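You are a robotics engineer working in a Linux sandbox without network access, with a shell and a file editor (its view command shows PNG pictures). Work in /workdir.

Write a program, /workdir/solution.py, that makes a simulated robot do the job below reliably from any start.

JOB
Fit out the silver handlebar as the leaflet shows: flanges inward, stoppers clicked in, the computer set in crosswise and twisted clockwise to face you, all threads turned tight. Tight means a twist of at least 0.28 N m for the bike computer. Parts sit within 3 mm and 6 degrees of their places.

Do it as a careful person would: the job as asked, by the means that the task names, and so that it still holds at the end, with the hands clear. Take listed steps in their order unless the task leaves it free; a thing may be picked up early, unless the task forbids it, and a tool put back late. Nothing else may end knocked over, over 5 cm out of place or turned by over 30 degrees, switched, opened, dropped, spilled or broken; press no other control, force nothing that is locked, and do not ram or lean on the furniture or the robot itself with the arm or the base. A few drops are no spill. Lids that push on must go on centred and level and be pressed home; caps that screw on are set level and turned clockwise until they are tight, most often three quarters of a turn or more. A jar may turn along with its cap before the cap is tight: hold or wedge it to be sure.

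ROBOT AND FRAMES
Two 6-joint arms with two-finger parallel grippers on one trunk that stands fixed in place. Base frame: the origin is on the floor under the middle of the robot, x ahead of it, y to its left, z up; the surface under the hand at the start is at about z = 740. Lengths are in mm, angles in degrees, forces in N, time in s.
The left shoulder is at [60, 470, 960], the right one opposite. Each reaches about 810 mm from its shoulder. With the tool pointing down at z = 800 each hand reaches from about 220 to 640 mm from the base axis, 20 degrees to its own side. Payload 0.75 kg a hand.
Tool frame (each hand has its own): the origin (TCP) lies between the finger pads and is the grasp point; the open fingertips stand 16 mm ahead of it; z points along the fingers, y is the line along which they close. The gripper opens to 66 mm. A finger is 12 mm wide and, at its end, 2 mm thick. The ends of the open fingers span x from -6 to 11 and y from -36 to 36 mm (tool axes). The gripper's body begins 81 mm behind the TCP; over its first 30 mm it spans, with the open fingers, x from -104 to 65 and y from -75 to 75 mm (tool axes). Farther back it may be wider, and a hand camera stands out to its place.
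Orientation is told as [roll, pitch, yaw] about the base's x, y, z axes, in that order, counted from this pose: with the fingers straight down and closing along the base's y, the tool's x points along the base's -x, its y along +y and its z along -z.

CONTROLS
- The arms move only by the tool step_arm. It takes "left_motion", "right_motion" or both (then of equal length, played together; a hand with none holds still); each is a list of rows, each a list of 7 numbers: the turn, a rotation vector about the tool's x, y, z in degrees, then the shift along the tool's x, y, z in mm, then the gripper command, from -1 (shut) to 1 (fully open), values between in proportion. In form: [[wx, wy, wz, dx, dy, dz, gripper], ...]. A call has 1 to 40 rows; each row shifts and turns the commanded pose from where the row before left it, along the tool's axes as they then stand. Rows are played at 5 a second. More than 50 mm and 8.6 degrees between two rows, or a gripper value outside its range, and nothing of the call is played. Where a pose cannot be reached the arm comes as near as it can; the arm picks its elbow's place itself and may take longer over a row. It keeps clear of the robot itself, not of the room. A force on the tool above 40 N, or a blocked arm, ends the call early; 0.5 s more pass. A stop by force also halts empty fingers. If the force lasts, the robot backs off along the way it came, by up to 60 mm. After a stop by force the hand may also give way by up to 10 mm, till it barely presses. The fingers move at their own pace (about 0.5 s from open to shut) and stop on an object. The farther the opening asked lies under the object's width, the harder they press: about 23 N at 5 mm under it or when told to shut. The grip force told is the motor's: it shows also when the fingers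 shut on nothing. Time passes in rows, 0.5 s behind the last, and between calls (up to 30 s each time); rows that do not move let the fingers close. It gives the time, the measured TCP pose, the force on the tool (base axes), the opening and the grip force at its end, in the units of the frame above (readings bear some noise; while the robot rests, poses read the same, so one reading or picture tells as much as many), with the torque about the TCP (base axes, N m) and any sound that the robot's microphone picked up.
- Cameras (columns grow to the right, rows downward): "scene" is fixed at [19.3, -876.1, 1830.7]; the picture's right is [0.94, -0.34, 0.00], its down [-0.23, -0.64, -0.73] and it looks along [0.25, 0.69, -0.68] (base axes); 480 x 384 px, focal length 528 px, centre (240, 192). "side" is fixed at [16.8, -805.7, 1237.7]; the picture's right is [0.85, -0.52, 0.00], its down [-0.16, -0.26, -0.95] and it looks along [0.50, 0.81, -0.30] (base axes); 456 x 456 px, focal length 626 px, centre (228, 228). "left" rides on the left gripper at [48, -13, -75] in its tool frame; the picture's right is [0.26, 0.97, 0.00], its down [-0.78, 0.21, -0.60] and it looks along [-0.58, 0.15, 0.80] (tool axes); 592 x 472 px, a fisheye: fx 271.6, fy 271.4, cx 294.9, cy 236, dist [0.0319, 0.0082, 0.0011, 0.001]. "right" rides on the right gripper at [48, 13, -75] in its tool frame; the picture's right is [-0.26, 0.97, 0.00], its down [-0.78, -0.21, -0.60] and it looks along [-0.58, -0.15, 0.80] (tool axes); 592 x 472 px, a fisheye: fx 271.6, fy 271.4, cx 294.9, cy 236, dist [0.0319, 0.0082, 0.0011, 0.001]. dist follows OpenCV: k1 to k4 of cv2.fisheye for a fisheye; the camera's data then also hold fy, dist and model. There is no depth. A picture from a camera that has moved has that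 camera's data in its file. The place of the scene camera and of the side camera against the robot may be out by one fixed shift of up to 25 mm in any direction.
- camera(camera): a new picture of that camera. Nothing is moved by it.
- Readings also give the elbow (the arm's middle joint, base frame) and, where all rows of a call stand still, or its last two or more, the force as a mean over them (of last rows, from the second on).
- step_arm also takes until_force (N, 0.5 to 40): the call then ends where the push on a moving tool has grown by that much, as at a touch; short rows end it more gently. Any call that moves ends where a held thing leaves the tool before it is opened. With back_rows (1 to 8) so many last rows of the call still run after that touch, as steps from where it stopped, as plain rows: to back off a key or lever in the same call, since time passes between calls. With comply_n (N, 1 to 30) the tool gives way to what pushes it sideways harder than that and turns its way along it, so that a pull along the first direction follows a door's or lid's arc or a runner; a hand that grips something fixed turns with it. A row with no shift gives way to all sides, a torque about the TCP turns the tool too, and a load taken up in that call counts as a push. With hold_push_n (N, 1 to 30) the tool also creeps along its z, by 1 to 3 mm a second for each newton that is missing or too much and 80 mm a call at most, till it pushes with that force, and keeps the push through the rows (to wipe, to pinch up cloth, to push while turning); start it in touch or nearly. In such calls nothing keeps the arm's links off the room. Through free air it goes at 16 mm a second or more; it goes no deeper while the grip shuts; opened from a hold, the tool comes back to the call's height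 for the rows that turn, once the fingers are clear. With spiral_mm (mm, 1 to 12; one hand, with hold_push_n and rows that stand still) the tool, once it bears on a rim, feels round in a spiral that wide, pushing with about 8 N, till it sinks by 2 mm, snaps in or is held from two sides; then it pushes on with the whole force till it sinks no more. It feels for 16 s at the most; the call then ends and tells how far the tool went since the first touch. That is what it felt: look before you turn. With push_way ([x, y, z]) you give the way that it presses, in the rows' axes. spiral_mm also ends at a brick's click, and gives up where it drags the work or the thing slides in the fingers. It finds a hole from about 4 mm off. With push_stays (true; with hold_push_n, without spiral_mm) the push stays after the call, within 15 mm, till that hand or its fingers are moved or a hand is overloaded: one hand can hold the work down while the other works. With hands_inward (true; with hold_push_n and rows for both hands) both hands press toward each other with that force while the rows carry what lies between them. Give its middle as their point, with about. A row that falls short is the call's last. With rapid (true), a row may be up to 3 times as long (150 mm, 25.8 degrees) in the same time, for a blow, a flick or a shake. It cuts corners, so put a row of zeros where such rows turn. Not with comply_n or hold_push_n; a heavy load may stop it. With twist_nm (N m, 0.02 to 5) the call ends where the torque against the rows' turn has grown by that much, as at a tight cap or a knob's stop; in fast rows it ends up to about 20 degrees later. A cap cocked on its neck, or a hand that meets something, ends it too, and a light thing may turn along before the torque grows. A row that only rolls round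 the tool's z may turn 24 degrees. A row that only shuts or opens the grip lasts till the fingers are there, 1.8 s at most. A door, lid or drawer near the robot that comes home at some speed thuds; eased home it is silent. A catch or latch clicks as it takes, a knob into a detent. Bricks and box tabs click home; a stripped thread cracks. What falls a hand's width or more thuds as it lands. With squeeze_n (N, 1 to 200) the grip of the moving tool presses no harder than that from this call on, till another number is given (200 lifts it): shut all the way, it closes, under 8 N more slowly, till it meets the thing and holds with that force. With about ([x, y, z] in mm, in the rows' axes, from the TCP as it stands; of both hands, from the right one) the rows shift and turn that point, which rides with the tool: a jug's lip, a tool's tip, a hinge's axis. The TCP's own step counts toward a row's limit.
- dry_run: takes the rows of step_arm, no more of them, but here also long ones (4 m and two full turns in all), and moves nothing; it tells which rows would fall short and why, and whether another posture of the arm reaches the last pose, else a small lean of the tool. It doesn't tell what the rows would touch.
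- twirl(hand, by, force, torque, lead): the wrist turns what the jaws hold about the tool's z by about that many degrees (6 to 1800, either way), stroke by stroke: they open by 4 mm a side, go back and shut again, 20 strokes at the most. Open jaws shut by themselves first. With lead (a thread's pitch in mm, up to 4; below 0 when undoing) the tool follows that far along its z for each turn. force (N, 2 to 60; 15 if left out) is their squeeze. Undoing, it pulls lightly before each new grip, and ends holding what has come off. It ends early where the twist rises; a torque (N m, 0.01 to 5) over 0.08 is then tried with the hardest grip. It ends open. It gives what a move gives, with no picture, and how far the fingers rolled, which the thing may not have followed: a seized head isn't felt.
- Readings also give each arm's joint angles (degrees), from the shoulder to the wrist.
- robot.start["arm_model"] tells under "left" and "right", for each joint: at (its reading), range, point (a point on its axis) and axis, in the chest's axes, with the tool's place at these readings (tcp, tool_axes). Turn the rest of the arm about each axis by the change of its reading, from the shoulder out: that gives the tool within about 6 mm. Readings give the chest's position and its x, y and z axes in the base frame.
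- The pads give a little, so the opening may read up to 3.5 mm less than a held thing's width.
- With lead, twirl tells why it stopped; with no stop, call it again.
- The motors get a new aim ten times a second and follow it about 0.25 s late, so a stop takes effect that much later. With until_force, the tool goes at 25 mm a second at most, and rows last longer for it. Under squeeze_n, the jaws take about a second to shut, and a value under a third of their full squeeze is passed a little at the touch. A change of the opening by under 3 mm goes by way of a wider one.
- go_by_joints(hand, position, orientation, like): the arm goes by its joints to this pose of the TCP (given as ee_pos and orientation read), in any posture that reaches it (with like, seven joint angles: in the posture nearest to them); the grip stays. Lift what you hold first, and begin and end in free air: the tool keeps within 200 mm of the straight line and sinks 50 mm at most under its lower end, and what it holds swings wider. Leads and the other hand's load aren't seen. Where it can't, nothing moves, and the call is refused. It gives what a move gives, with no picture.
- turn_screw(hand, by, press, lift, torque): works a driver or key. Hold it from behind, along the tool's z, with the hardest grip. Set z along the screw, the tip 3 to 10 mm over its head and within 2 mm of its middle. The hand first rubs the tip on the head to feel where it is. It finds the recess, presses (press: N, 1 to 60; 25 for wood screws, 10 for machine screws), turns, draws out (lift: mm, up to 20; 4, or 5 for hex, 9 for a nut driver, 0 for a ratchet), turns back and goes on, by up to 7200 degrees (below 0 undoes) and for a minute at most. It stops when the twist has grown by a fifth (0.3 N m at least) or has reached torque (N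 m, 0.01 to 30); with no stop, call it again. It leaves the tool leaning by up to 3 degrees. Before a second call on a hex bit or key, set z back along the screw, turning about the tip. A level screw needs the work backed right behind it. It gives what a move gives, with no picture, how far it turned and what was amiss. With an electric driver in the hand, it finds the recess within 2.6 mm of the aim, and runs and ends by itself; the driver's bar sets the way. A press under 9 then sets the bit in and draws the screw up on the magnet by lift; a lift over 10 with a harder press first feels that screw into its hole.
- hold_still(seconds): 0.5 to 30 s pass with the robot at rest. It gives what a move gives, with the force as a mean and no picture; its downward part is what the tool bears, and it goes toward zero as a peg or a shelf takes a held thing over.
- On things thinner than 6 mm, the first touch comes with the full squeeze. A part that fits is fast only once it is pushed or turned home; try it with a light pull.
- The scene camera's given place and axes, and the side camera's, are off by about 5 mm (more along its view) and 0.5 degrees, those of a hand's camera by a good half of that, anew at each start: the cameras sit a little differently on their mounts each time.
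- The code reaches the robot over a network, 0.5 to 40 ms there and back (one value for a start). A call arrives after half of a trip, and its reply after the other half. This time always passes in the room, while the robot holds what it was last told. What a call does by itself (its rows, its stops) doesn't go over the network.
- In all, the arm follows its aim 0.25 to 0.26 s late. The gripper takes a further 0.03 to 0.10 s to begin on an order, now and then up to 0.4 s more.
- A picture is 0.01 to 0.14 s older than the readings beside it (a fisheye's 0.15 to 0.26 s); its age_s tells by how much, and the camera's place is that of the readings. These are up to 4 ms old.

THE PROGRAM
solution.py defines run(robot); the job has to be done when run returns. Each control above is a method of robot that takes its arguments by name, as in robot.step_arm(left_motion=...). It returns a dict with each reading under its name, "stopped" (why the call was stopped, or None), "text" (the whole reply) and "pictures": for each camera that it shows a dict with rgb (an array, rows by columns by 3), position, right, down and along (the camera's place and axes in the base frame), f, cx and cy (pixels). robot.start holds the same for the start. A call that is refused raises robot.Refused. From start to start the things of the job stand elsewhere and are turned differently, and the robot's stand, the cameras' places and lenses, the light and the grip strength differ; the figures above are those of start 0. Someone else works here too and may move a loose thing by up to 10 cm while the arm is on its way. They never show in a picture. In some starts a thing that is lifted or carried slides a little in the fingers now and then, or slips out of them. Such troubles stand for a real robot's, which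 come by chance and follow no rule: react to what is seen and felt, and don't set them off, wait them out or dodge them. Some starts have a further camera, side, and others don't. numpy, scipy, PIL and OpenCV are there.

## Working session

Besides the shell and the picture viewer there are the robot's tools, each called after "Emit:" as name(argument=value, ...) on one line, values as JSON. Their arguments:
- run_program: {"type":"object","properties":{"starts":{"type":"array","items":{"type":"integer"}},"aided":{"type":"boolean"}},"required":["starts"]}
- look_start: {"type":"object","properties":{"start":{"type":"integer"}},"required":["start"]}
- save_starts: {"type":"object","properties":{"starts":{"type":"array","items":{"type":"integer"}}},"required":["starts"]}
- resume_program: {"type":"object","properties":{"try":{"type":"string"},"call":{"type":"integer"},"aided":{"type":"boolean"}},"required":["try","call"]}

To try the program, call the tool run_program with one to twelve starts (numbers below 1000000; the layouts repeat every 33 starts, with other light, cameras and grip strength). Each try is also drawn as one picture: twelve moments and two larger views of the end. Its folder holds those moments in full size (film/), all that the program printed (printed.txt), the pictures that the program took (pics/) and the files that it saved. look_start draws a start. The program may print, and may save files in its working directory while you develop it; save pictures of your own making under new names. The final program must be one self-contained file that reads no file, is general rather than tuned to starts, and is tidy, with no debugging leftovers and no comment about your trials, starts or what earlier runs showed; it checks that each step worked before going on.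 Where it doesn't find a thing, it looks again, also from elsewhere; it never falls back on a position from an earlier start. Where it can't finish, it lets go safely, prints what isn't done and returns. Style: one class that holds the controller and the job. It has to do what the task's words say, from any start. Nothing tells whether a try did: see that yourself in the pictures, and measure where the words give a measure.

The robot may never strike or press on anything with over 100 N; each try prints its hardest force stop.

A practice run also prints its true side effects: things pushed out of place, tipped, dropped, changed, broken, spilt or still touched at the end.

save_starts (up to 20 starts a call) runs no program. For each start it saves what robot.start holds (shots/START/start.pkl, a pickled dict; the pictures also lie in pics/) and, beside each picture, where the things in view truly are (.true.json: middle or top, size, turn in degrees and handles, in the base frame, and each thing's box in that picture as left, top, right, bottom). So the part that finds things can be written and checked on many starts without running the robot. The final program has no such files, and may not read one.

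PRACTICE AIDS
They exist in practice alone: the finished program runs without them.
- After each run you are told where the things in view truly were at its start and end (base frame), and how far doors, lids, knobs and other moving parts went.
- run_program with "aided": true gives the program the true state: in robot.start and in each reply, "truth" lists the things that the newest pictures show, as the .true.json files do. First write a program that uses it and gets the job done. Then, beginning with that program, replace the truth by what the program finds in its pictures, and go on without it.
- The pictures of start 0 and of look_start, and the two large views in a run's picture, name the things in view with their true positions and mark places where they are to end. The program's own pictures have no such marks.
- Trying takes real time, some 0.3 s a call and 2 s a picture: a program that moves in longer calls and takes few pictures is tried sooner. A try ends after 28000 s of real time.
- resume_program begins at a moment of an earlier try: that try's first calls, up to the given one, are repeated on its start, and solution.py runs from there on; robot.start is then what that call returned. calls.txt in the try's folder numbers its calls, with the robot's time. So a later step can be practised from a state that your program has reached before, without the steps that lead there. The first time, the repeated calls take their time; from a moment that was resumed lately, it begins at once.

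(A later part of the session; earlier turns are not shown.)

View /workdir/runs/060_start677777/film.png

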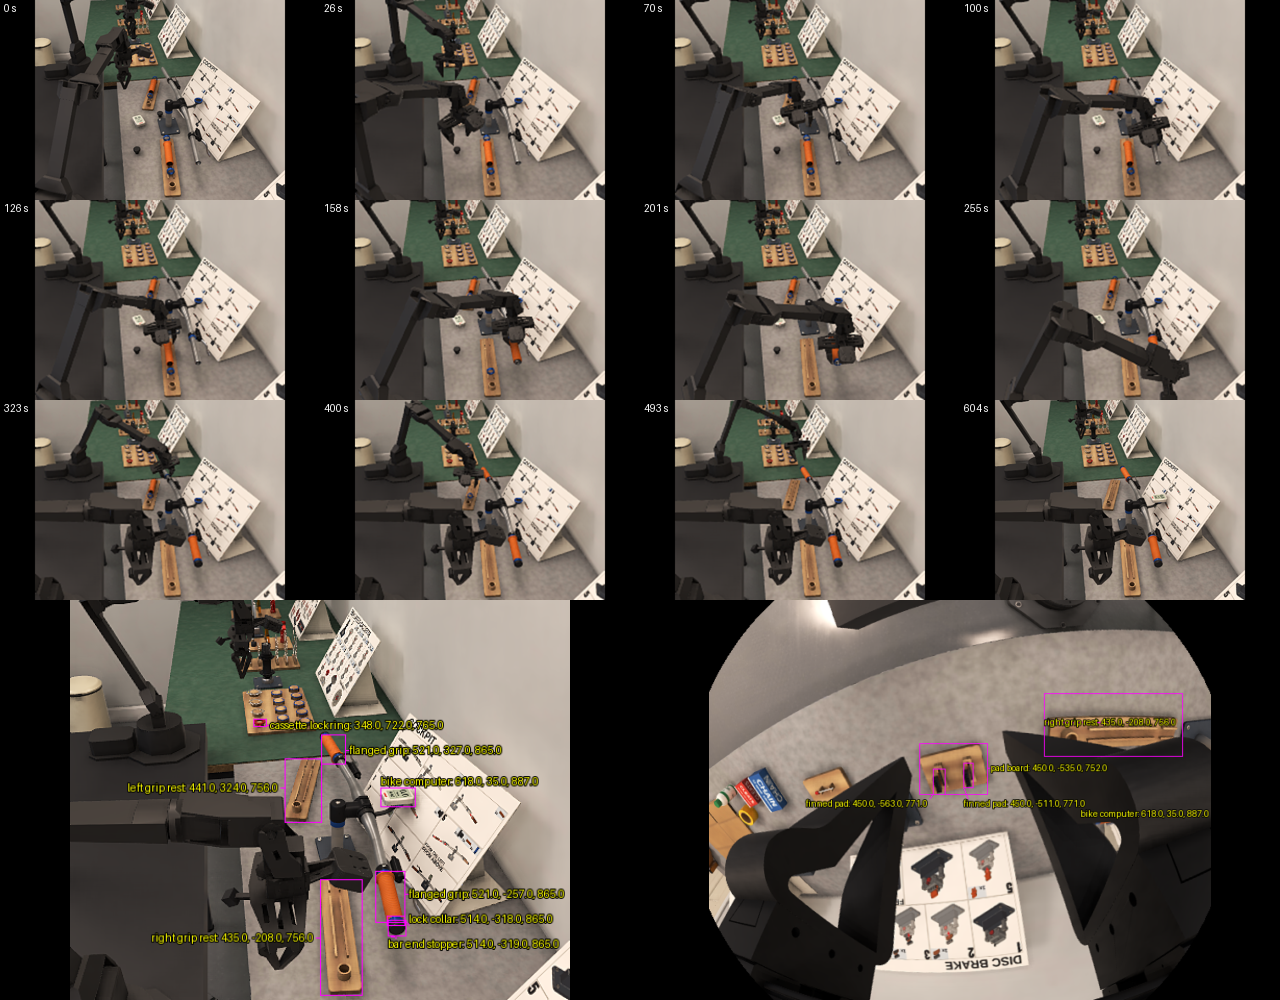

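View /workdir/runs/060_start808080/film.png

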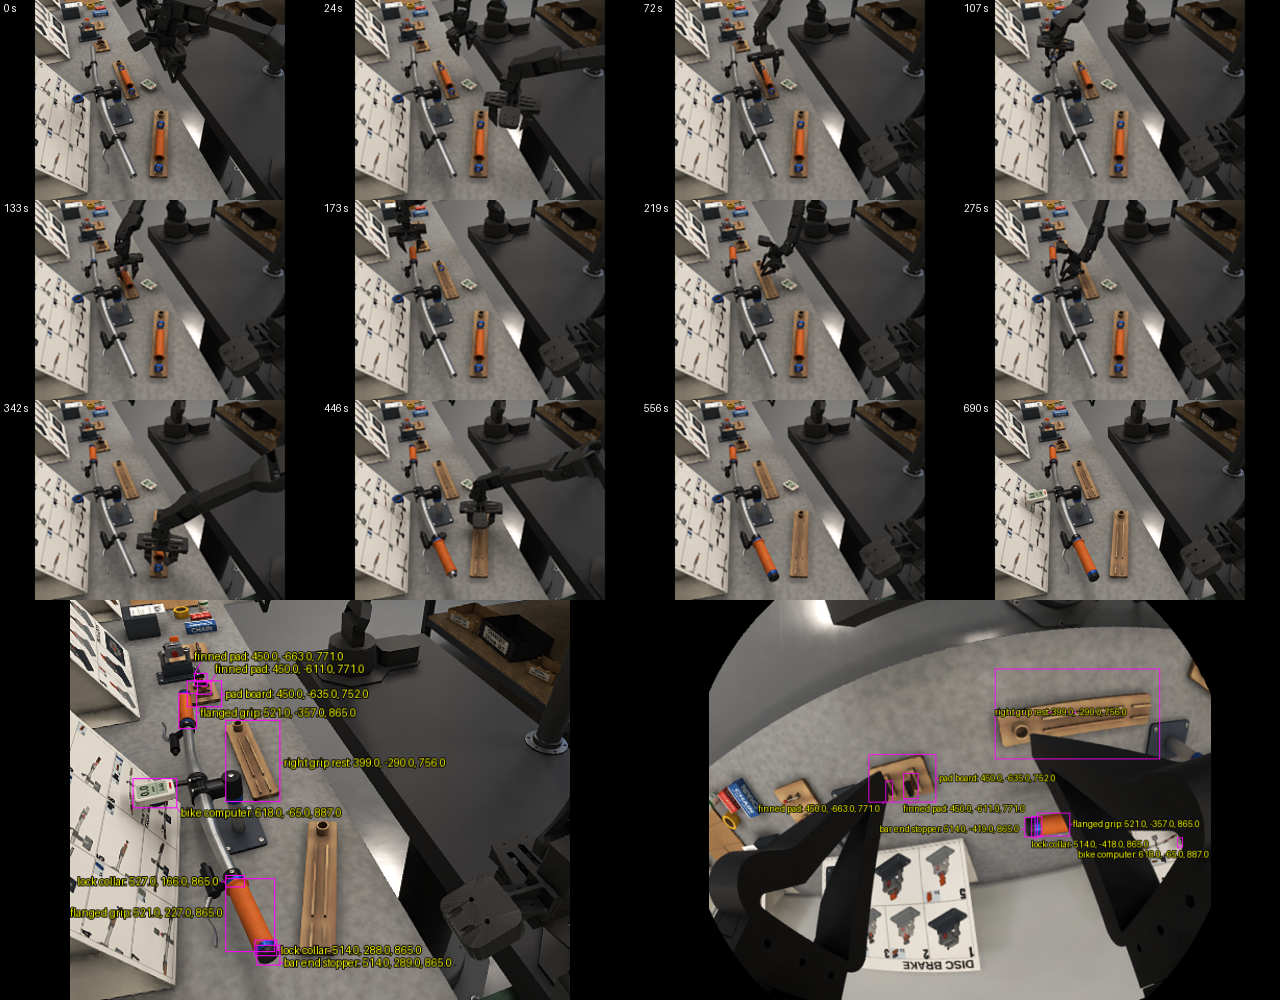

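```bash
cd /workdir && ls runs/060_start677777 runs/060_start677777/film && tail -5 runs/060_start677777/calls.txt && ls runs/060_start677777/pics | tail -12
```

```text
runs/060_start677777:
calls.txt
film
film.png
pics
printed.txt
solution.py

runs/060_start677777/film:
00_0s.png
01_26s.png
02_70s.png
03_100s.png
04_126s.png
05_158s.png
06_201s.png
07_255s.png
08_323s.png
09_400s.png
10_493s.png
11_604s.png
433 595.3 s step_arm
434 599.0 s step_arm
435 599.8 s step_arm
436 599.8 s camera
437 604.4 s step_arm
416_left.json
416_left.png
421_left.json
421_left.png
430_left.json
430_left.png
435_left.json
435_left.png
465_left.json
465_left.png
479_left.json
479_left.png
```

```bash
cd /workdir && ls runs/060_start677777/pics | grep left.png | tr '\n' ' ' && python3 - <<'E'
import glob, cv2, numpy as np
fs=sorted(glob.glob('runs/060_start677777/pics/*_left.png'))
sel=fs[-18:-2]
ims=[]
for f in sel:
    im=cv2.imread(f); im=cv2.resize(im,(355,283)); cv2.putText(im,f.split('/')[-1],(5,15),0,0.5,(0,255,255),1); ims.append(im)
rows=[np.hstack(ims[i:i+4]) for i in range(0,16,4)]
cv2.imwrite('view/last_left_677777.png',np.vstack(rows))
E
```

```text
000_left.png 004_left.png 009_left.png 013_left.png 018_left.png 022_left.png 027_left.png 031_left.png 036_left.png 040_left.png 045_left.png 231_left.png 234_left.png 237_left.png 241_left.png 244_left.png 253_left.png 258_left.png 268_left.png 280_left.png 283_left.png 286_left.png 296_left.png 300_left.png 313_left.png 317_left.png 320_left.png 327_left.png 338_left.png 343_left.png 356_left.png 359_left.png 362_left.png 370_left.png 384_left.png 393_left.png 396_left.png 399_left.png 402_left.png 405_left.png 416_left.png 421_left.png 430_left.png 435_left.png 465_left.png 479_left.png 
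```

View /workdir/view/last_left_677777.png

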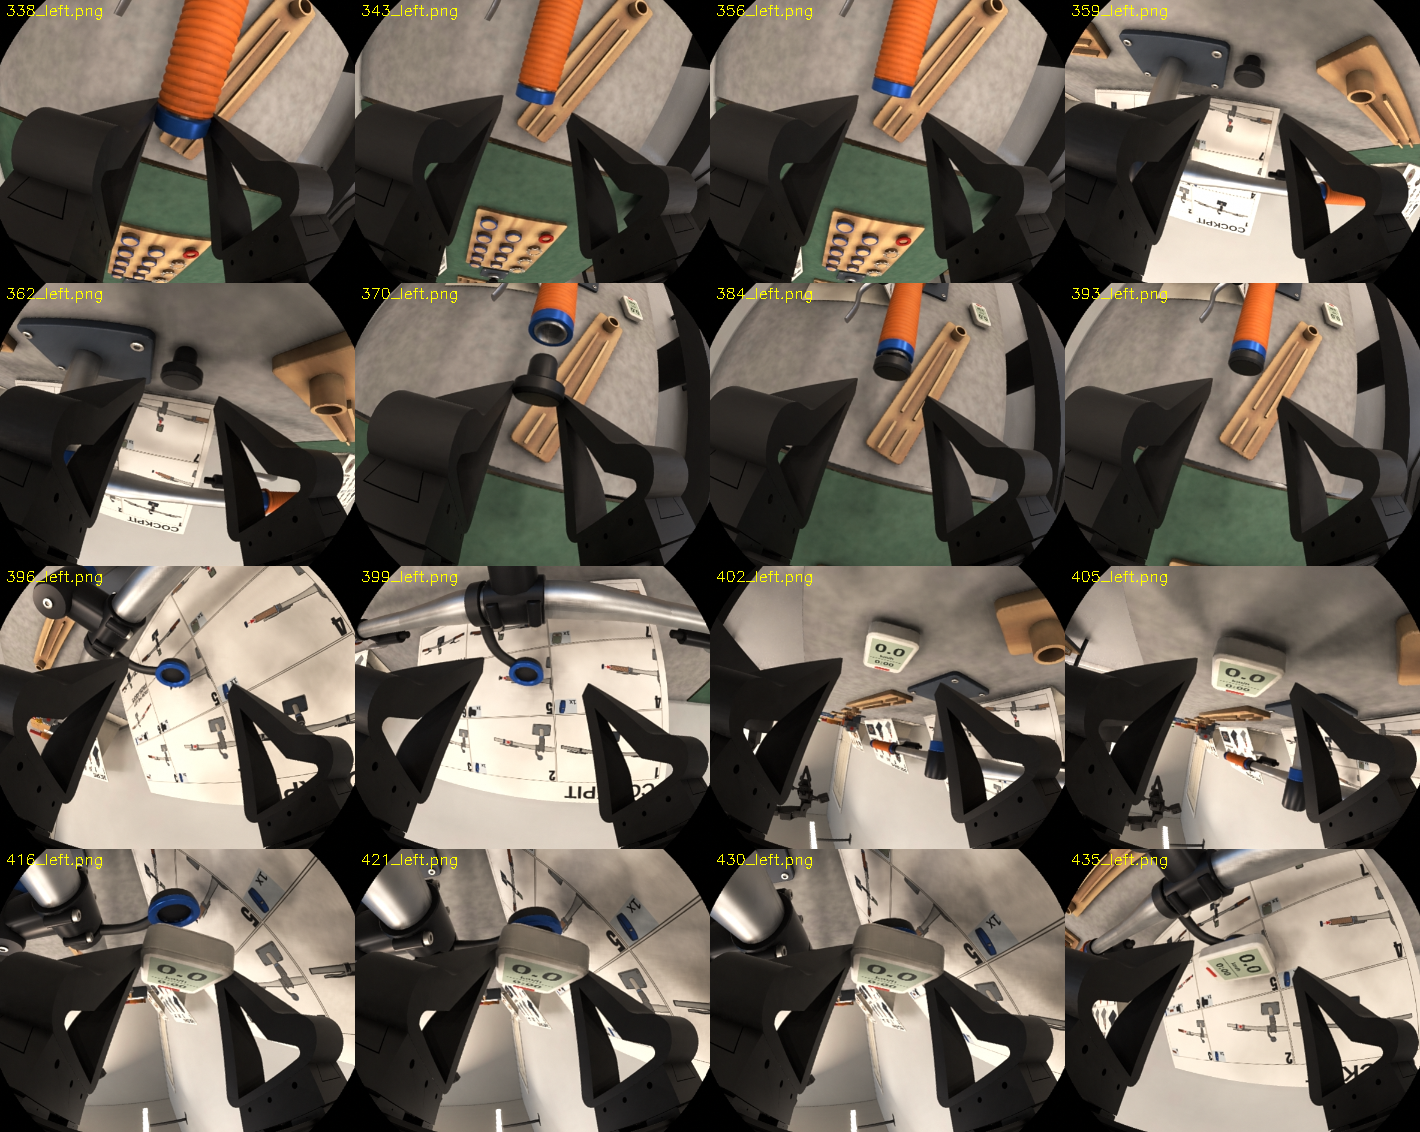

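```bash
cd /workdir && sed -n 1,520p solution.py
```

```text
"""Fits out the handlebar: collar, grip, collar and stopper on each side, then the computer.

The arms are calibrated from their own cameras' overlapping pictures, things are measured by laying their outlines
on these pictures, and each step is checked by sight, sound or torque. Poses are 4 x 4 matrices, in mm.
"""
from contextlib import suppress

import cv2
import numpy as np
from scipy.ndimage import gaussian_filter, gaussian_filter1d, label, maximum_filter, maximum_filter1d, minimum_filter1d
from scipy.sparse.csgraph import dijkstra
from scipy.spatial.transform import Rotation
from scipy.special import softmax

HANDS = ("right", "left")
SIDE = {"right": -1.0, "left": 1.0}
EX, EY, EZ = np.eye(3)
DEG = np.pi / 180
TABLE = 740.0
ATTEMPTS = 5

# Openings of the fingers: all the way, and enough to pass round a part on the bar.
OPEN = 66.0
RELEASE = 43.0

# Poses of the left hand, which the right one mirrors: position, yaw and lean.
SURVEY = [((330, 300, 1040), 0, 0), ((400, 170, 990), 0, -15), ((420, 200, 1000), 60, 0), ((430, 400, 950), 90, 0),
          ((430, 420, 930), 90, 30), ((330, 380, 900), 30, 10), ((330, 200, 940), 0, 25), ((320, 230, 930), -60, 0),
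          ((380, 250, 980), -100, -15), ((280, 160, 960), 0, -10)]
PARKED = ((300, 490, 1040), 0, 0)

# A repeated survey is shifted by these, to see the table from elsewhere.
SHIFTS = ((0, 0, 0), (-25, -30, 30), (-10, 35, 50))

# How far from an outline its edges are sought, round by round, for a close guess and for a rough one.
CLOSE = (4, 2.5, 1.5, 1, 0.7)
ROUGH = (8, 6) + CLOSE


def unit(v):
    v = np.asarray(v, float)
    return v / (np.linalg.norm(v, axis=-1, keepdims=True) + 1e-12)


def turn(v):
    """Rotation matrices of rotation vectors."""
    return Rotation.from_rotvec(np.array(v, float)).as_matrix()


def turn_of(R):
    """Rotation vectors of rotation matrices."""
    return Rotation.from_matrix(np.array(R, float)).as_rotvec()


def about(axis, angle):
    """Rotation matrices about the coordinate axis 0, 1 or 2."""
    angle = np.asarray(angle, float)
    R = np.zeros(angle.shape + (3, 3))
    i, j = (axis + 1) % 3, (axis + 2) % 3
    R[..., axis, axis] = 1
    R[..., i, i] = R[..., j, j] = np.cos(angle)
    R[..., j, i] = np.sin(angle)
    R[..., i, j] = -np.sin(angle)
    return R


def frame(R=np.eye(3), p=(0, 0, 0)):
    """Poses made of rotations and positions."""
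    R, p = np.asarray(R, float), np.asarray(p, float)
    T = np.zeros(np.broadcast_shapes(R.shape[:-2], p.shape[:-1]) + (4, 4))
    T[..., :3, :3], T[..., :3, 3], T[..., 3, 3] = R, p, 1
    return T


def axis_frame(p, z, y):
    """The frame at p with this z axis and its y axis as near as can be to y."""
    z = unit(z)
    x = unit(np.cross(y, z))
    return frame(np.stack([x, np.cross(z, x), z], -1), p)


def inverse(T):
    return np.linalg.inv(T)


def apply(T, points):
    return np.asarray(points, float) @ T[:3, :3].T + T[:3, 3]


def shifted(T, by):
    return frame(p=by) @ T


def nudged(T, x):
    """T shifted by x[:3] and turned about its own origin by x[3:], both in the outer axes."""
    return frame(turn(x[3:6]) @ T[:3, :3], T[:3, 3] + x[:3])


def difference(A, B):
    """The nudge that takes B to A."""
    return np.r_[A[:3, 3] - B[:3, 3], turn_of(A[:3, :3] @ B[:3, :3].T)]


def downward(p, yaw=0.0, lean=0.0):
    """A tool pose: fingers down, leant away from the camera's side, then turned about the vertical."""
    return frame(about(2, yaw * DEG) @ about(1, np.pi - lean * DEG), p)


def mirrored(hand, position, yaw, lean):
    """A downward pose that is given for the left hand, as this hand takes it."""
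    return downward(np.multiply(position, (1, SIDE[hand], 1)), -SIDE[hand] * yaw, lean)


def drawn_back(T, distance):
    """The tool pose that lies so far back from T along the fingers."""
    return T @ frame(p=-distance * EZ)


def drawn_up(T, distance):
    """The tool pose that lies so far from T, midway between straight up and back along the fingers."""
    return shifted(T, distance * unit(EZ - T[:3, 2]))


def holding(part, along=0.0, roll=0.0, pitch=0.0, depth=3.0):
    """The tool pose whose pads lie across the part's z axis, with the camera on the side that this axis points to."""
    across = np.array([[0, -1, 0], [0, 0, -1], [1, 0, 0]])
    return part @ frame(about(2, roll * DEG) @ across @ about(1, pitch * DEG), along * EZ) @ frame(p=(-3.5, 0, -depth))


def flush(pitch, depth):
    """Where along a collar or a stopper's head the pads lie when no finger stands out ahead of it."""
    sin, cos = np.sin(pitch * DEG), np.cos(pitch * DEG)
    return 4.3 - max(6 * cos + (15 - depth) * sin, (11.5 - 0.24 * depth) * cos - 8 * sin)


def clasping(flip, lean, along, roll=0.0, depth=6.0):
    """The tool pose, in the computer's frame, whose pads lie on its long sides."""
    return frame(about(0, roll * DEG), (along, 0, -depth)) @ downward((0, 0, 0), flip, lean) @ frame(p=(-3.5, 0, -6))


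def to_pixels(lens, points):
    """Pixels of points that are given in the frame of a fisheye camera."""
    r = np.hypot(points[..., 0], points[..., 1]) + 1e-9
    angle = np.arctan2(r, points[..., 2])
    scale = angle * np.polyval(np.r_[lens["dist"][::-1], 1], angle ** 2) / r
    return np.stack([lens["cx"] + lens["f"] * scale * points[..., 0],
                     lens["cy"] + lens["fy"] * scale * points[..., 1]], -1)


def to_rays(lens, pixels):
    """Directions, in the frame of a fisheye camera, in which these pixels look."""
    x, y = (pixels[..., 0] - lens["cx"]) / lens["f"], (pixels[..., 1] - lens["cy"]) / lens["fy"]
    r = angle = np.hypot(x, y) + 1e-9
    for _ in range(6):
        angle = r / np.polyval(np.r_[lens["dist"][::-1], 1], angle ** 2)
    return np.stack([np.sin(angle) * x / r, np.sin(angle) * y / r, np.cos(angle)], -1)


def sample(image, pixels):
    """The image's values at these pixels, interpolated."""
    flat = pixels.reshape(-1, pixels.shape[-2], 2).astype(np.float32)
    values = cv2.remap(image, flat, None, cv2.INTER_LINEAR, borderMode=cv2.BORDER_REPLICATE)
    return values.reshape(pixels.shape[:-1] + image.shape[2:])


# A solid is a stack of tubes (from, to, inner radius, outer radius) along its own z; a core widens it to a rounded box.
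# From afar it shows as a patch (colour, radius). Its postures are (tilt of z, turn from the patch's long axis, height).
COLLAR = {"name": "collar", "across": 30, "colour": "blue", "patch": ("blue", 5),
          "tubes": [(-4.35, 4.35, 11.8, 14.65), (-4.0, 4.0, 11.4, 14.95)],
          "postures": [(90, 90, 32), (180, 0, 4.5), (180, 0, 18)]
          + [(90, yaw, height) for yaw in (90, 55, 125, 20, 160) for height in (30, 15)]}
GRIP = {"name": "grip", "across": 30, "colour": "orange", "patch": ("orange", 16),
        "tubes": [(-56.8, 53.6, 11.4, 15.0), (53.6, 56.8, 11.4, 18.7)],
        "postures": [(90, yaw, height) for height in (32, 17) for yaw in (0, 180)]}
STOPPER = {"name": "stopper", "across": 30, "colour": "dark", "patch": ("dark", 7),
           "tubes": [(-4.9, -3.0, 0.0, 13.2), (-3.0, 3.0, 0.0, 14.7), (3.0, 19.5, 0.0, 8.5), (19.5, 22.1, 0.0, 6.8)],
           "postures": [(180, 0, 22), (180, 0, 31)] + [(112, yaw, 14) for yaw in range(0, 360, 45)]}
COMPUTER = {"name": "computer", "across": 46, "patch": ("display", 12),
            "tubes": [(-20.0, 0.0, 0.0, 7.0)], "core": (28.0, 16.0),
            "marks": [{"colour": colour, "tubes": [(-0.1, 0.0, 0.0, 0.3)], "core": core, "middle": (x, 0, 0)}
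                      for colour, core, x in (("green", (25.6, 17.6), 2.9), ("orange", (1.7, 8.2), -29.0))],
            "postures": [(0, yaw + flip, 20) for yaw in (0, 25, -25, 60, -60, 90) for flip in (0, 180)]}
MOUNT = {"name": "mount", "colour": "blue", "patch": ("blue", 12),
         "tubes": [(-3.6, -1.8, 12.6, 18.8), (-5.0, -0.4, 14.0, 17.35)], "postures": [(0, 0, 140)]}
BUTTED_COLLAR = dict(COLLAR, tubes=[(-4.35, 4.35, 14.3, 14.8)], shaft=14.2)
STOPPER_HEAD = dict(STOPPER, tubes=STOPPER["tubes"][:2])
BAR_END = {"name": "bar", "colour": "metal", "tubes": [(0.0, 125.0, 0.0, 11.1)], "open": 125.0}

# What goes on each end of the bar, in order, and how far in from the end it is seated.
SEATS = (("inner collar", COLLAR, 128.7), ("grip", GRIP, 67.5), ("outer collar", COLLAR, 6.2),
         ("stopper", STOPPER, -4.4))

# Stages of starting a part on the bar: its tilt, its front's place (aside, up, in), the push in and the push down.
HOOKING = ((10, 0, 2.5, -5, 0, 0), (10, 0, 2.5, 0, 0, 0), (10, 0, 2.5, 0.3, 2, 0), (10, 0, 0, 2, 2.5, 2),
           (5, 0, 0, 4, 2.5, 1.2), (0, 0, 0, 6, 2.5, 0))
PLUGGING = ((0, 0, 0, -5, 0, 0), (0, 0, 0, 0, 0, 0), (0, 0, 0, 2, 2.5, 0), (0, 1.7, 1.7, 2, 3, 0),
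            (0, -1.7, 1.7, 2, 3, 0), (0, -1.7, -1.7, 2, 3, 0), (0, 1.7, -1.7, 2, 3, 0), (0, 0, 0, 4, 3.5, 0))

# When the computer is set in: how high its top stands over the mount's, its yaw, and how far from that yaw it may
# come to lie, since its stop is a quarter turn on from there.
SET_IN = 16.1
CROSSWISE = 90.0
ASKEW = 5.5

# Half a turn of the computer about the middle of its display.
END_FOR_END = frame(about(2, np.pi), (5.8, 0, 0))

# The finger as convex pieces: x, distance outward from the pad, z.
FINGER = [[(x, y, 15) for x in (-2, 9.5) for y in (0, 2)]
          + [(x, y, z) for x, z in ((-17, -58), (24, -46)) for y in (2, 23)],
          [(x, y, z) for x, z in ((22, -45), (30, -50), (31, -58), (22, -70), (-11, -70), (-17, -58))
           for y in (2.3, 24)]]

# Points on the edges of the shut fingers, the middle of their leading edge first.
SHUT_FINGERS = np.array([(x, y * (2 + 0.29 * up), 15 - up) for up in range(30)
                         for x in (-2 - 0.2 * up, 9.5 + 0.24 * up) for y in (0, -1, 1)])


def better(*fits):
    """Of these fits (pose, share of the outline that is met), the best."""
    return max(fits, key=lambda fit: fit[1])


def pierces(solid, eye, points):
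    """Whether the lines from the eye through these points meet the solid (all in the solid's frame)."""
    rays = points - eye
    along = np.where(np.abs(rays[:, 2]) < 1e-6, 1e-6, rays[:, 2])
    nearest = -(rays[:, :2] @ eye[:2]) / (rays[:, :2] ** 2).sum(1)
    met = np.zeros(len(rays), bool)
    for start, end, inner, outer in solid["tubes"]:
        t = np.sort([(start - eye[2]) / along, (end - eye[2]) / along], axis=0)
        t = np.vstack([t, np.clip(nearest, t[0], t[1])])
        off = np.abs(eye[:2] + t[..., None] * rays[:, :2]) - solid.get("core", 0)
        radius = np.linalg.norm(np.maximum(off, 0), axis=-1)
        met |= (radius.min(0) < outer) & (radius.max(0) >= inner)
    return met


def outline(solid, eye):
    """Points on the solid's silhouette as seen from the eye, and the outward direction at each."""
    core, middle = np.r_[solid.get("core", (0, 0)), 0], solid.get("middle", 0)
    eye = eye - middle
    angle = (np.arange(48) + 0.5) * np.pi / 24
    radial = np.c_[np.cos(angle), np.sin(angle), np.zeros(48)]
    points, tangents = [], []
    for start, end, inner, outer in solid["tubes"]:
        for z in {start, end} - {solid.get("open")}:
            for radius in (radius for radius in (inner, outer) if radius > 1):
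                points.append(radius * radial + z * EZ)
                tangents.append(np.cross(EZ, radial))
            for k in (0, 1) if core.any() else ():
                for side in (-1, 1):
                    edge = np.arange(1.2 - core[k], core[k] - 1, 1.5)[:, None] * np.eye(3)[k]
                    points.append(edge + side * (core[1 - k] + outer) * np.eye(3)[1 - k] + z * EZ)
                    tangents.append(np.tile(np.eye(3)[k], (len(edge), 1)))
        if not core.any() and np.hypot(*eye[:2]) > outer:
            z = np.arange(start + 1, end - 0.5, 2.0)[:, None] * EZ
            for side in (-1, 1):
                limb = np.arctan2(eye[1], eye[0]) + side * np.arccos(outer / np.hypot(*eye[:2]))
                points.append(z + outer * np.array([np.cos(limb), np.sin(limb), 0]))
                tangents.append(np.tile(EZ, (len(z), 1)))
    points = np.vstack(points)
    normals = unit(np.cross(points - eye, np.vstack(tangents)))
    side = pierces(solid, eye, points - 0.25 * normals) * 1 - pierces(solid, eye, points + 0.25 * normals)
    if "shaft" in solid:
        rays = (points - eye)[:, :2]
        nearest = -(rays @ eye[:2]) / (rays ** 2).sum(1)
        side *= (nearest > 1) | (np.linalg.norm(eye[:2] + nearest[:, None] * rays, axis=1) > solid["shaft"])
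    return points[side != 0] + middle, (normals * side[:, None])[side != 0]


def block(T, half, radius=0.0):
    """An obstacle: a box around T whose outline in T's x and y is widened by the radius."""
    return np.r_[inverse(T)[:3].ravel(), half, radius]


def rod(a, b, radius):
    """A round obstacle from a to b."""
    a, b = np.asarray(a, float), np.asarray(b, float)
    return block(axis_frame((a + b) / 2, b - a, (0.3, 0.5, 0.8)), (0, 0, np.linalg.norm(b - a) / 2), radius)


def blocks_of(solid, T):
    """The obstacles that a solid at T makes."""
    return [block(T @ frame(p=(start + end) / 2 * EZ), (*solid.get("core", (0, 0)), (end - start) / 2), outer)
            for start, end, _, outer in solid["tubes"]]


def from_corner(a, b):
    """The signed distance from the corner in which a and b are both below zero."""
    return np.sqrt(np.maximum(a, 0) ** 2 + np.maximum(b, 0) ** 2) + np.minimum(np.maximum(a, b), 0)


def distances(blocks, points):
    """From each point to the nearest obstacle; below zero inside it."""
    blocks = np.asarray(blocks, np.float32)
    flat = points.reshape(-1, 3).astype(np.float32)
    gaps = []
    for some in np.array_split(flat, len(flat) // 400 + 1):
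        x, y, z = (np.abs(blocks[:, 4 * k:4 * k + 3] @ some.T + blocks[:, 4 * k + 3, None]) - blocks[:, 12 + k, None]
                   for k in range(3))
        gaps.append(from_corner(from_corner(x, y) - blocks[:, 15, None], z).min(0))
    return np.concatenate(gaps).reshape(points.shape[:-1])


def balls_of(solid, T):
    """Balls (x, y, z, radius) that stand in for a carried solid."""
    x, y = solid.get("core", (0, 0))
    ring = np.unique([(i * x, j * y) for i in (-1, 0, 1) for j in (-1, 1)], axis=0)
    balls = []
    for start, end, _, outer in solid["tubes"]:
        radius = min(outer, max((end - start) / 2, 4))
        spokes = about(2, np.arange(8) * np.pi / 4)[:, :2, 0] * (outer - radius) if outer > radius + 1 else [(0, 0)]
        middle = (start + end) / 2
        for z in np.linspace(min(start + radius, middle), max(end - radius, middle), int((end - start) / 14) + 1):
            balls += [(*(apply(T, (*(c + s), z))), radius) for c in ring for s in spokes]
    return np.array(balls)


# The table, and the robot's own platform.
ROOM = [block(frame(p=(500, 0, TABLE - 100)), (1000, 2000, 100)), block(frame(p=(-300, 0, TABLE)), (482, 2000, 103))]

# The hand as balls (x, y, z, radius) in the tool frame; a finger's y counts outward from its pad.
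FINGER_BALLS = np.array([(x, y, z, r) for xs, y, z, r in (
    ((-0.5, 8), 1.2, 13.5, 1.5), ((-1, 8.5), 2.3, 8.5, 2.5), ((-1.5, 9), 3.3, 3, 3.4), ((-2, 10), 5, -4, 4.6),
    ((-2, 11), 7.5, -13, 6.5), ((-2, 12), 11, -27, 9), ((-5, 18), 13, -47, 12), ((-3, 14), 15, -64, 13)) for x in xs])
HAND_BALLS = np.array([(x, y, -86, 12) for x in (-26, 10) for y in (-44, -22, 0, 22, 44)]
                      + [(x, y, z, 7) for x in (-31, -8, 15) for y in (-69, -58, 58, 69) for z in (-82, -90)]
                      + [(50, y, -80, 16) for y in (-13, 13)]
                      + [(40, 0, -105, 24), (0, 0, -115, 33), (0, 0, -148, 34), (0, 0, -195, 40)]
                      + [(x, y, -115, 21) for x in (-92, -65, -38) for y in (-15, 15)])


def bar_end(side):
    """An end of the bar in the stand's frame: z points inward along it, y up."""
    return axis_frame((-104, side * 358, -16.3), (np.sin(6 * DEG), -side * np.cos(6 * DEG), 0), EZ)


def stand_blocks(S):
    """The stand with the bar and its levers; S lies in the middle of the computer mount's top."""
    rods = [((-135, 0, -140), (-135, 0, 12), 21), ((-135, 0, -15), (-58, 0, -15), 19),
            ((-80, -23, -15), (-80, 23, -15), 23), ((-80, -38, -15), (-80, -24, -15), 21),
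            ((-62, -31, -11), (-28, -28, -11), 7), ((-32, -29, -11), (-10, -8, -11), 7),
            ((0, 0, -14), (0, 0, 0), 18), ((-80, -75, -15), (-80, 75, -15), 16)]
    left = [((-80, 70, -15), (-80, 125, -15), 14), ((-80, 120, -15), (-105, 358, -15), 11.5),
            ((-89, 208, -15), (-91, 225, -15), 16), ((-88, 216, -17), (-50, 216, -27), 11),
            ((-55, 163, -25), (-52, 228, -27), 13), ((-48, 220, -30), (-43, 306, -47), 7)]
    for side in (-1, 1):
        rods += [(np.multiply(a, (1, side, 1)), np.multiply(b, (1, side, 1)), radius) for a, b, radius in left]
    foot = block(S @ frame(p=(-135, 0, -140)), (52, 62, 8))
    return [rod(apply(S, a), apply(S, b), radius) for a, b, radius in rods] + [foot]


def rest_blocks(G):
    """The rest that bears a grip at G (z toward the flange, y up): board, two rails and a cup."""
    return [block(G @ frame(p=(0, -26, -37)), (30, 6, 150)),
            rod(apply(G, (0, -20, -171)), apply(G, (0, 1, -171)), 14),
            *(block(G @ frame(p=(x, -16, -9)), (1.5, 4.5, 118)) for x in (-10, 10))]


class HandlebarJob:
    """The controller of both arms, and the job.

    A part is a dict: its solid and its pose, and while they apply its pose in the hand and the seat it is put on.
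    A view is a dict too: a hand camera's picture with the state of the arm, and what was worked out from it.
    """

    # The soft joints: the aim's lead that friction takes, N mm per radian, and the give under three weights.
    FRICTION = np.array([0.24, 0.14, 0.19, 0.1, 0.08, 0.25]) * DEG
    STIFFNESS = np.array([80, 150, 150, 70, 85, 11]) * 1000.0
    WEIGHT_GIVE = np.array([[0, 1.6, 0, 0, 0, 0], [0, 0.55, 2.0, 0, 0, 0], [0, 1.4, 0, 9.0, 4.7, 60]]) * DEG / 1000

    # How far out the joints' zeros, a camera's place on its hand and the pose of a single view are likely to be.
    ZERO_SPREAD = np.array([1, 0.6, 0.6, 2.5, 2.5, 2.5]) * DEG
    EYE_SPREAD = np.r_[4, 4, 5, np.full(3, 0.3 * DEG)]
    VIEW_SPREAD = np.r_[np.full(3, 0.4), np.full(3, 0.06 * DEG)]

    def __init__(self, robot):
        self.robot = robot
        self.troubles = (RuntimeError, ValueError, IndexError, cv2.error, robot.Refused)
        self.reply, self.clicked, self.upset = robot.start, False, False
        self.shoulder, self.limits, self.q, self.aim = {}, {}, {}, {}
        self.offset, self.eye, self.lens, self.cast = {}, {}, {}, {}
        self.opening = dict.fromkeys(HANDS, OPEN)
        self.stand, self.sockets, self.ends, self.stand_blocks = None, {}, {}, ROOM
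        self.fixed, self.fixtures, self.rests = ROOM, ROOM, []
        self.parts, self.held = [], dict.fromkeys(HANDS)
        self.chance = np.random.default_rng(0)
        for hand in HANDS:
            self.learn_arm(hand)

    # ------------------------------------------------------------------ kinematics

    def learn_arm(self, hand):
        """Takes the arm's measures and limits, and its camera's place, lens and colour cast, from the start."""
        start = self.robot.start
        model = start["arm_model"][hand]
        point = np.array(model["point"])
        self.shoulder[hand] = point[1] + start["chest position"]
        self.links = np.linalg.norm([point[3] - point[1], point[5] - point[3], model["tcp"] - point[5]], axis=1)
        self.offset[hand] = np.zeros(6)
        self.q[hand] = self.joints(hand, self.reading(hand))
        self.anchor(hand)
        used = [0, 1, 3, 4, 5, 6]
        zero = (self.q[hand] - np.array(model["at"])[used] * DEG) * [0, 1, 1, 0, 0, 0]
        self.limits[hand] = (np.array(model["range"])[used] * DEG).T + zero
        picture = start["pictures"][hand]
        self.lens[hand] = {k: np.array(picture[k], float) for k in ("f", "fy", "cx", "cy", "dist")}
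        camera = axis_frame(picture["position"], picture["along"], picture["down"])
        self.eye[hand] = inverse(self.reading(hand)) @ camera
        colours, tints = self.tints(self.view(hand, picture))
        self.cast[hand] = np.median(tints[(colours[:, 1] > 30) & (colours.max(1) < 250)], axis=0)

    def reading(self, hand):
        """The tool's pose as the motors tell it."""
        R = Rotation.from_euler("xyz", self.reply[hand + "_orientation"], degrees=True).as_matrix()
        return frame(R @ about(1, np.pi), self.reply[hand + "_ee_pos"])

    def chain(self, hand, q):
        """Elbow, wrist, tool pose and joint axes for one or many sets of joint angles."""
        q = np.asarray(q, float)
        waist = about(2, q[..., 0])
        upper = waist @ about(1, q[..., 1])
        fore = upper @ about(1, q[..., 2])
        rolled = fore @ about(2, q[..., 3])
        R = rolled @ about(1, q[..., 4]) @ about(2, q[..., 5])
        elbow = self.shoulder[hand] + self.links[0] * upper[..., 2]
        wrist = elbow + self.links[1] * fore[..., 2]
        axes = np.stack([waist[..., 2], waist[..., 1], waist[..., 1], fore[..., 2], rolled[..., 1], R[..., 2]], -2)
        return elbow, wrist, frame(R, wrist + self.links[2] * R[..., 2]), axes

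    def pose(self, hand, q):
        """The tool's pose for one or many sets of joint angles."""
        return self.chain(hand, q)[2]

    def jacobian(self, hand, q):
        """How the tool shifts and turns with each joint."""
        elbow, wrist, T, axes = self.chain(hand, q)
        pivots = np.array([self.shoulder[hand]] * 2 + [elbow] + [wrist] * 3)
        return np.vstack([np.cross(axes, T[:3, 3] - pivots).T, axes.T])

    def joints(self, hand, T):
        """Joint angles for one or many tool poses; out of reach, the elbow's angle is zero."""
        a, b, c = self.links
        w = T[..., :3, 3] - c * T[..., :3, 2] - self.shoulder[hand]
        reach = np.linalg.norm(w, axis=-1)
        waist = np.arctan2(w[..., 1], w[..., 0])
        bend = np.arccos(np.clip((reach ** 2 - a * a - b * b) / (2 * a * b), -1, 1))
        lift = np.arccos(w[..., 2] / reach) - np.arctan2(b * np.sin(bend), a + b * np.cos(bend))
        R = np.swapaxes(about(2, waist) @ about(1, lift + bend), -1, -2) @ T[..., :3, :3]
        return np.stack([waist, lift, bend, np.arctan2(R[..., 1, 2], R[..., 0, 2]),
                         np.arccos(np.clip(R[..., 2, 2], -1, 1)), np.arctan2(R[..., 2, 1], -R[..., 2, 0])], -1)

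    def true_q(self, hand):
        """The joints' angles, cleared of their zero errors."""
        return self.q[hand] + self.offset[hand]

    def tool(self, hand):
        """Where the tool truly is, by the calibrated model."""
        return self.pose(hand, self.true_q(hand))

    def carried(self, hand):
        """The held part's pose."""
        return self.tool(hand) @ self.held[hand]["in_hand"]

    # ------------------------------------------------------------------ motion

    def take(self, reply):
        """Keeps the readings of a reply, and listens for a stopper that snaps in or pops out."""
        self.reply = reply
        for hand in HANDS:
            self.q[hand] = self.joints(hand, self.reading(hand))
        for line in reply["text"].splitlines():
            if "heard" in line and ("snap" in line or "pop" in line):
                self.clicked = line.rfind("snap") > line.rfind("pop")

    def check_loads(self):
        """Raises if a held part has left the fingers."""
        for hand, part in self.held.items():
            if part is not None and self.reply[hand + "_width"] < part["solid"]["across"] / 2:
                part["pose"], self.held[hand] = self.carried(hand) if "seat" in part else None, None
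                self.fingers(hand, part["solid"]["across"] + 14)
                raise RuntimeError(f"the {part['solid']['name']} slipped out of the {hand} hand")

    def play(self, aims):
        """Commands each hand through its list of motor angles, a row for each; tells why it stopped."""
        count = max(len(path) for path in aims.values())
        for first in range(0, count, 40):
            motion = {}
            for hand, path in aims.items():
                rows, before = [], self.pose(hand, self.aim[hand])
                for k in range(first, min(first + 40, count)):
                    self.aim[hand] = np.array(path[min(k, len(path) - 1)], float)
                    after = self.pose(hand, self.aim[hand])
                    step = inverse(before) @ after
                    row = np.r_[turn_of(step[:3, :3]) / DEG, step[:3, 3], 2 * self.opening[hand] / OPEN - 1]
                    rows.append([round(float(v), 5) for v in row])
                    before = after
                motion[hand + "_motion"] = rows
            self.take(self.robot.step_arm(**motion))
            for hand in aims if self.reply["stopped"] else ():
                self.anchor(hand)
            self.check_loads()
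            if self.reply["stopped"]:
                break
        return self.reply["stopped"]

    def spaced(self, hand, waypoints, step=35.0, turn_step=8.0):
        """A path through waypoints in joint space, in rows of at most these mm and degrees."""
        path = []
        for a, b in zip(waypoints[:-1], waypoints[1:]):
            T = self.pose(hand, np.linspace(a, b, 9))
            mm = np.linalg.norm(np.diff(T[:, :3, 3], axis=0), axis=1).max()
            angle = np.linalg.norm(turn_of(np.swapaxes(T[:-1, :3, :3], 1, 2) @ T[1:, :3, :3]), axis=1).max()
            count = int(np.ceil(8 * max(mm / step, max(angle, np.abs(b - a).max() / 8) / DEG / turn_step, 1e-6)))
            path += list(np.linspace(a, b, count + 1)[1:])
        return path

    def sag(self, hand, q):
        """By how much the motors' aim has to lie past q to bear the arm's weight."""
```

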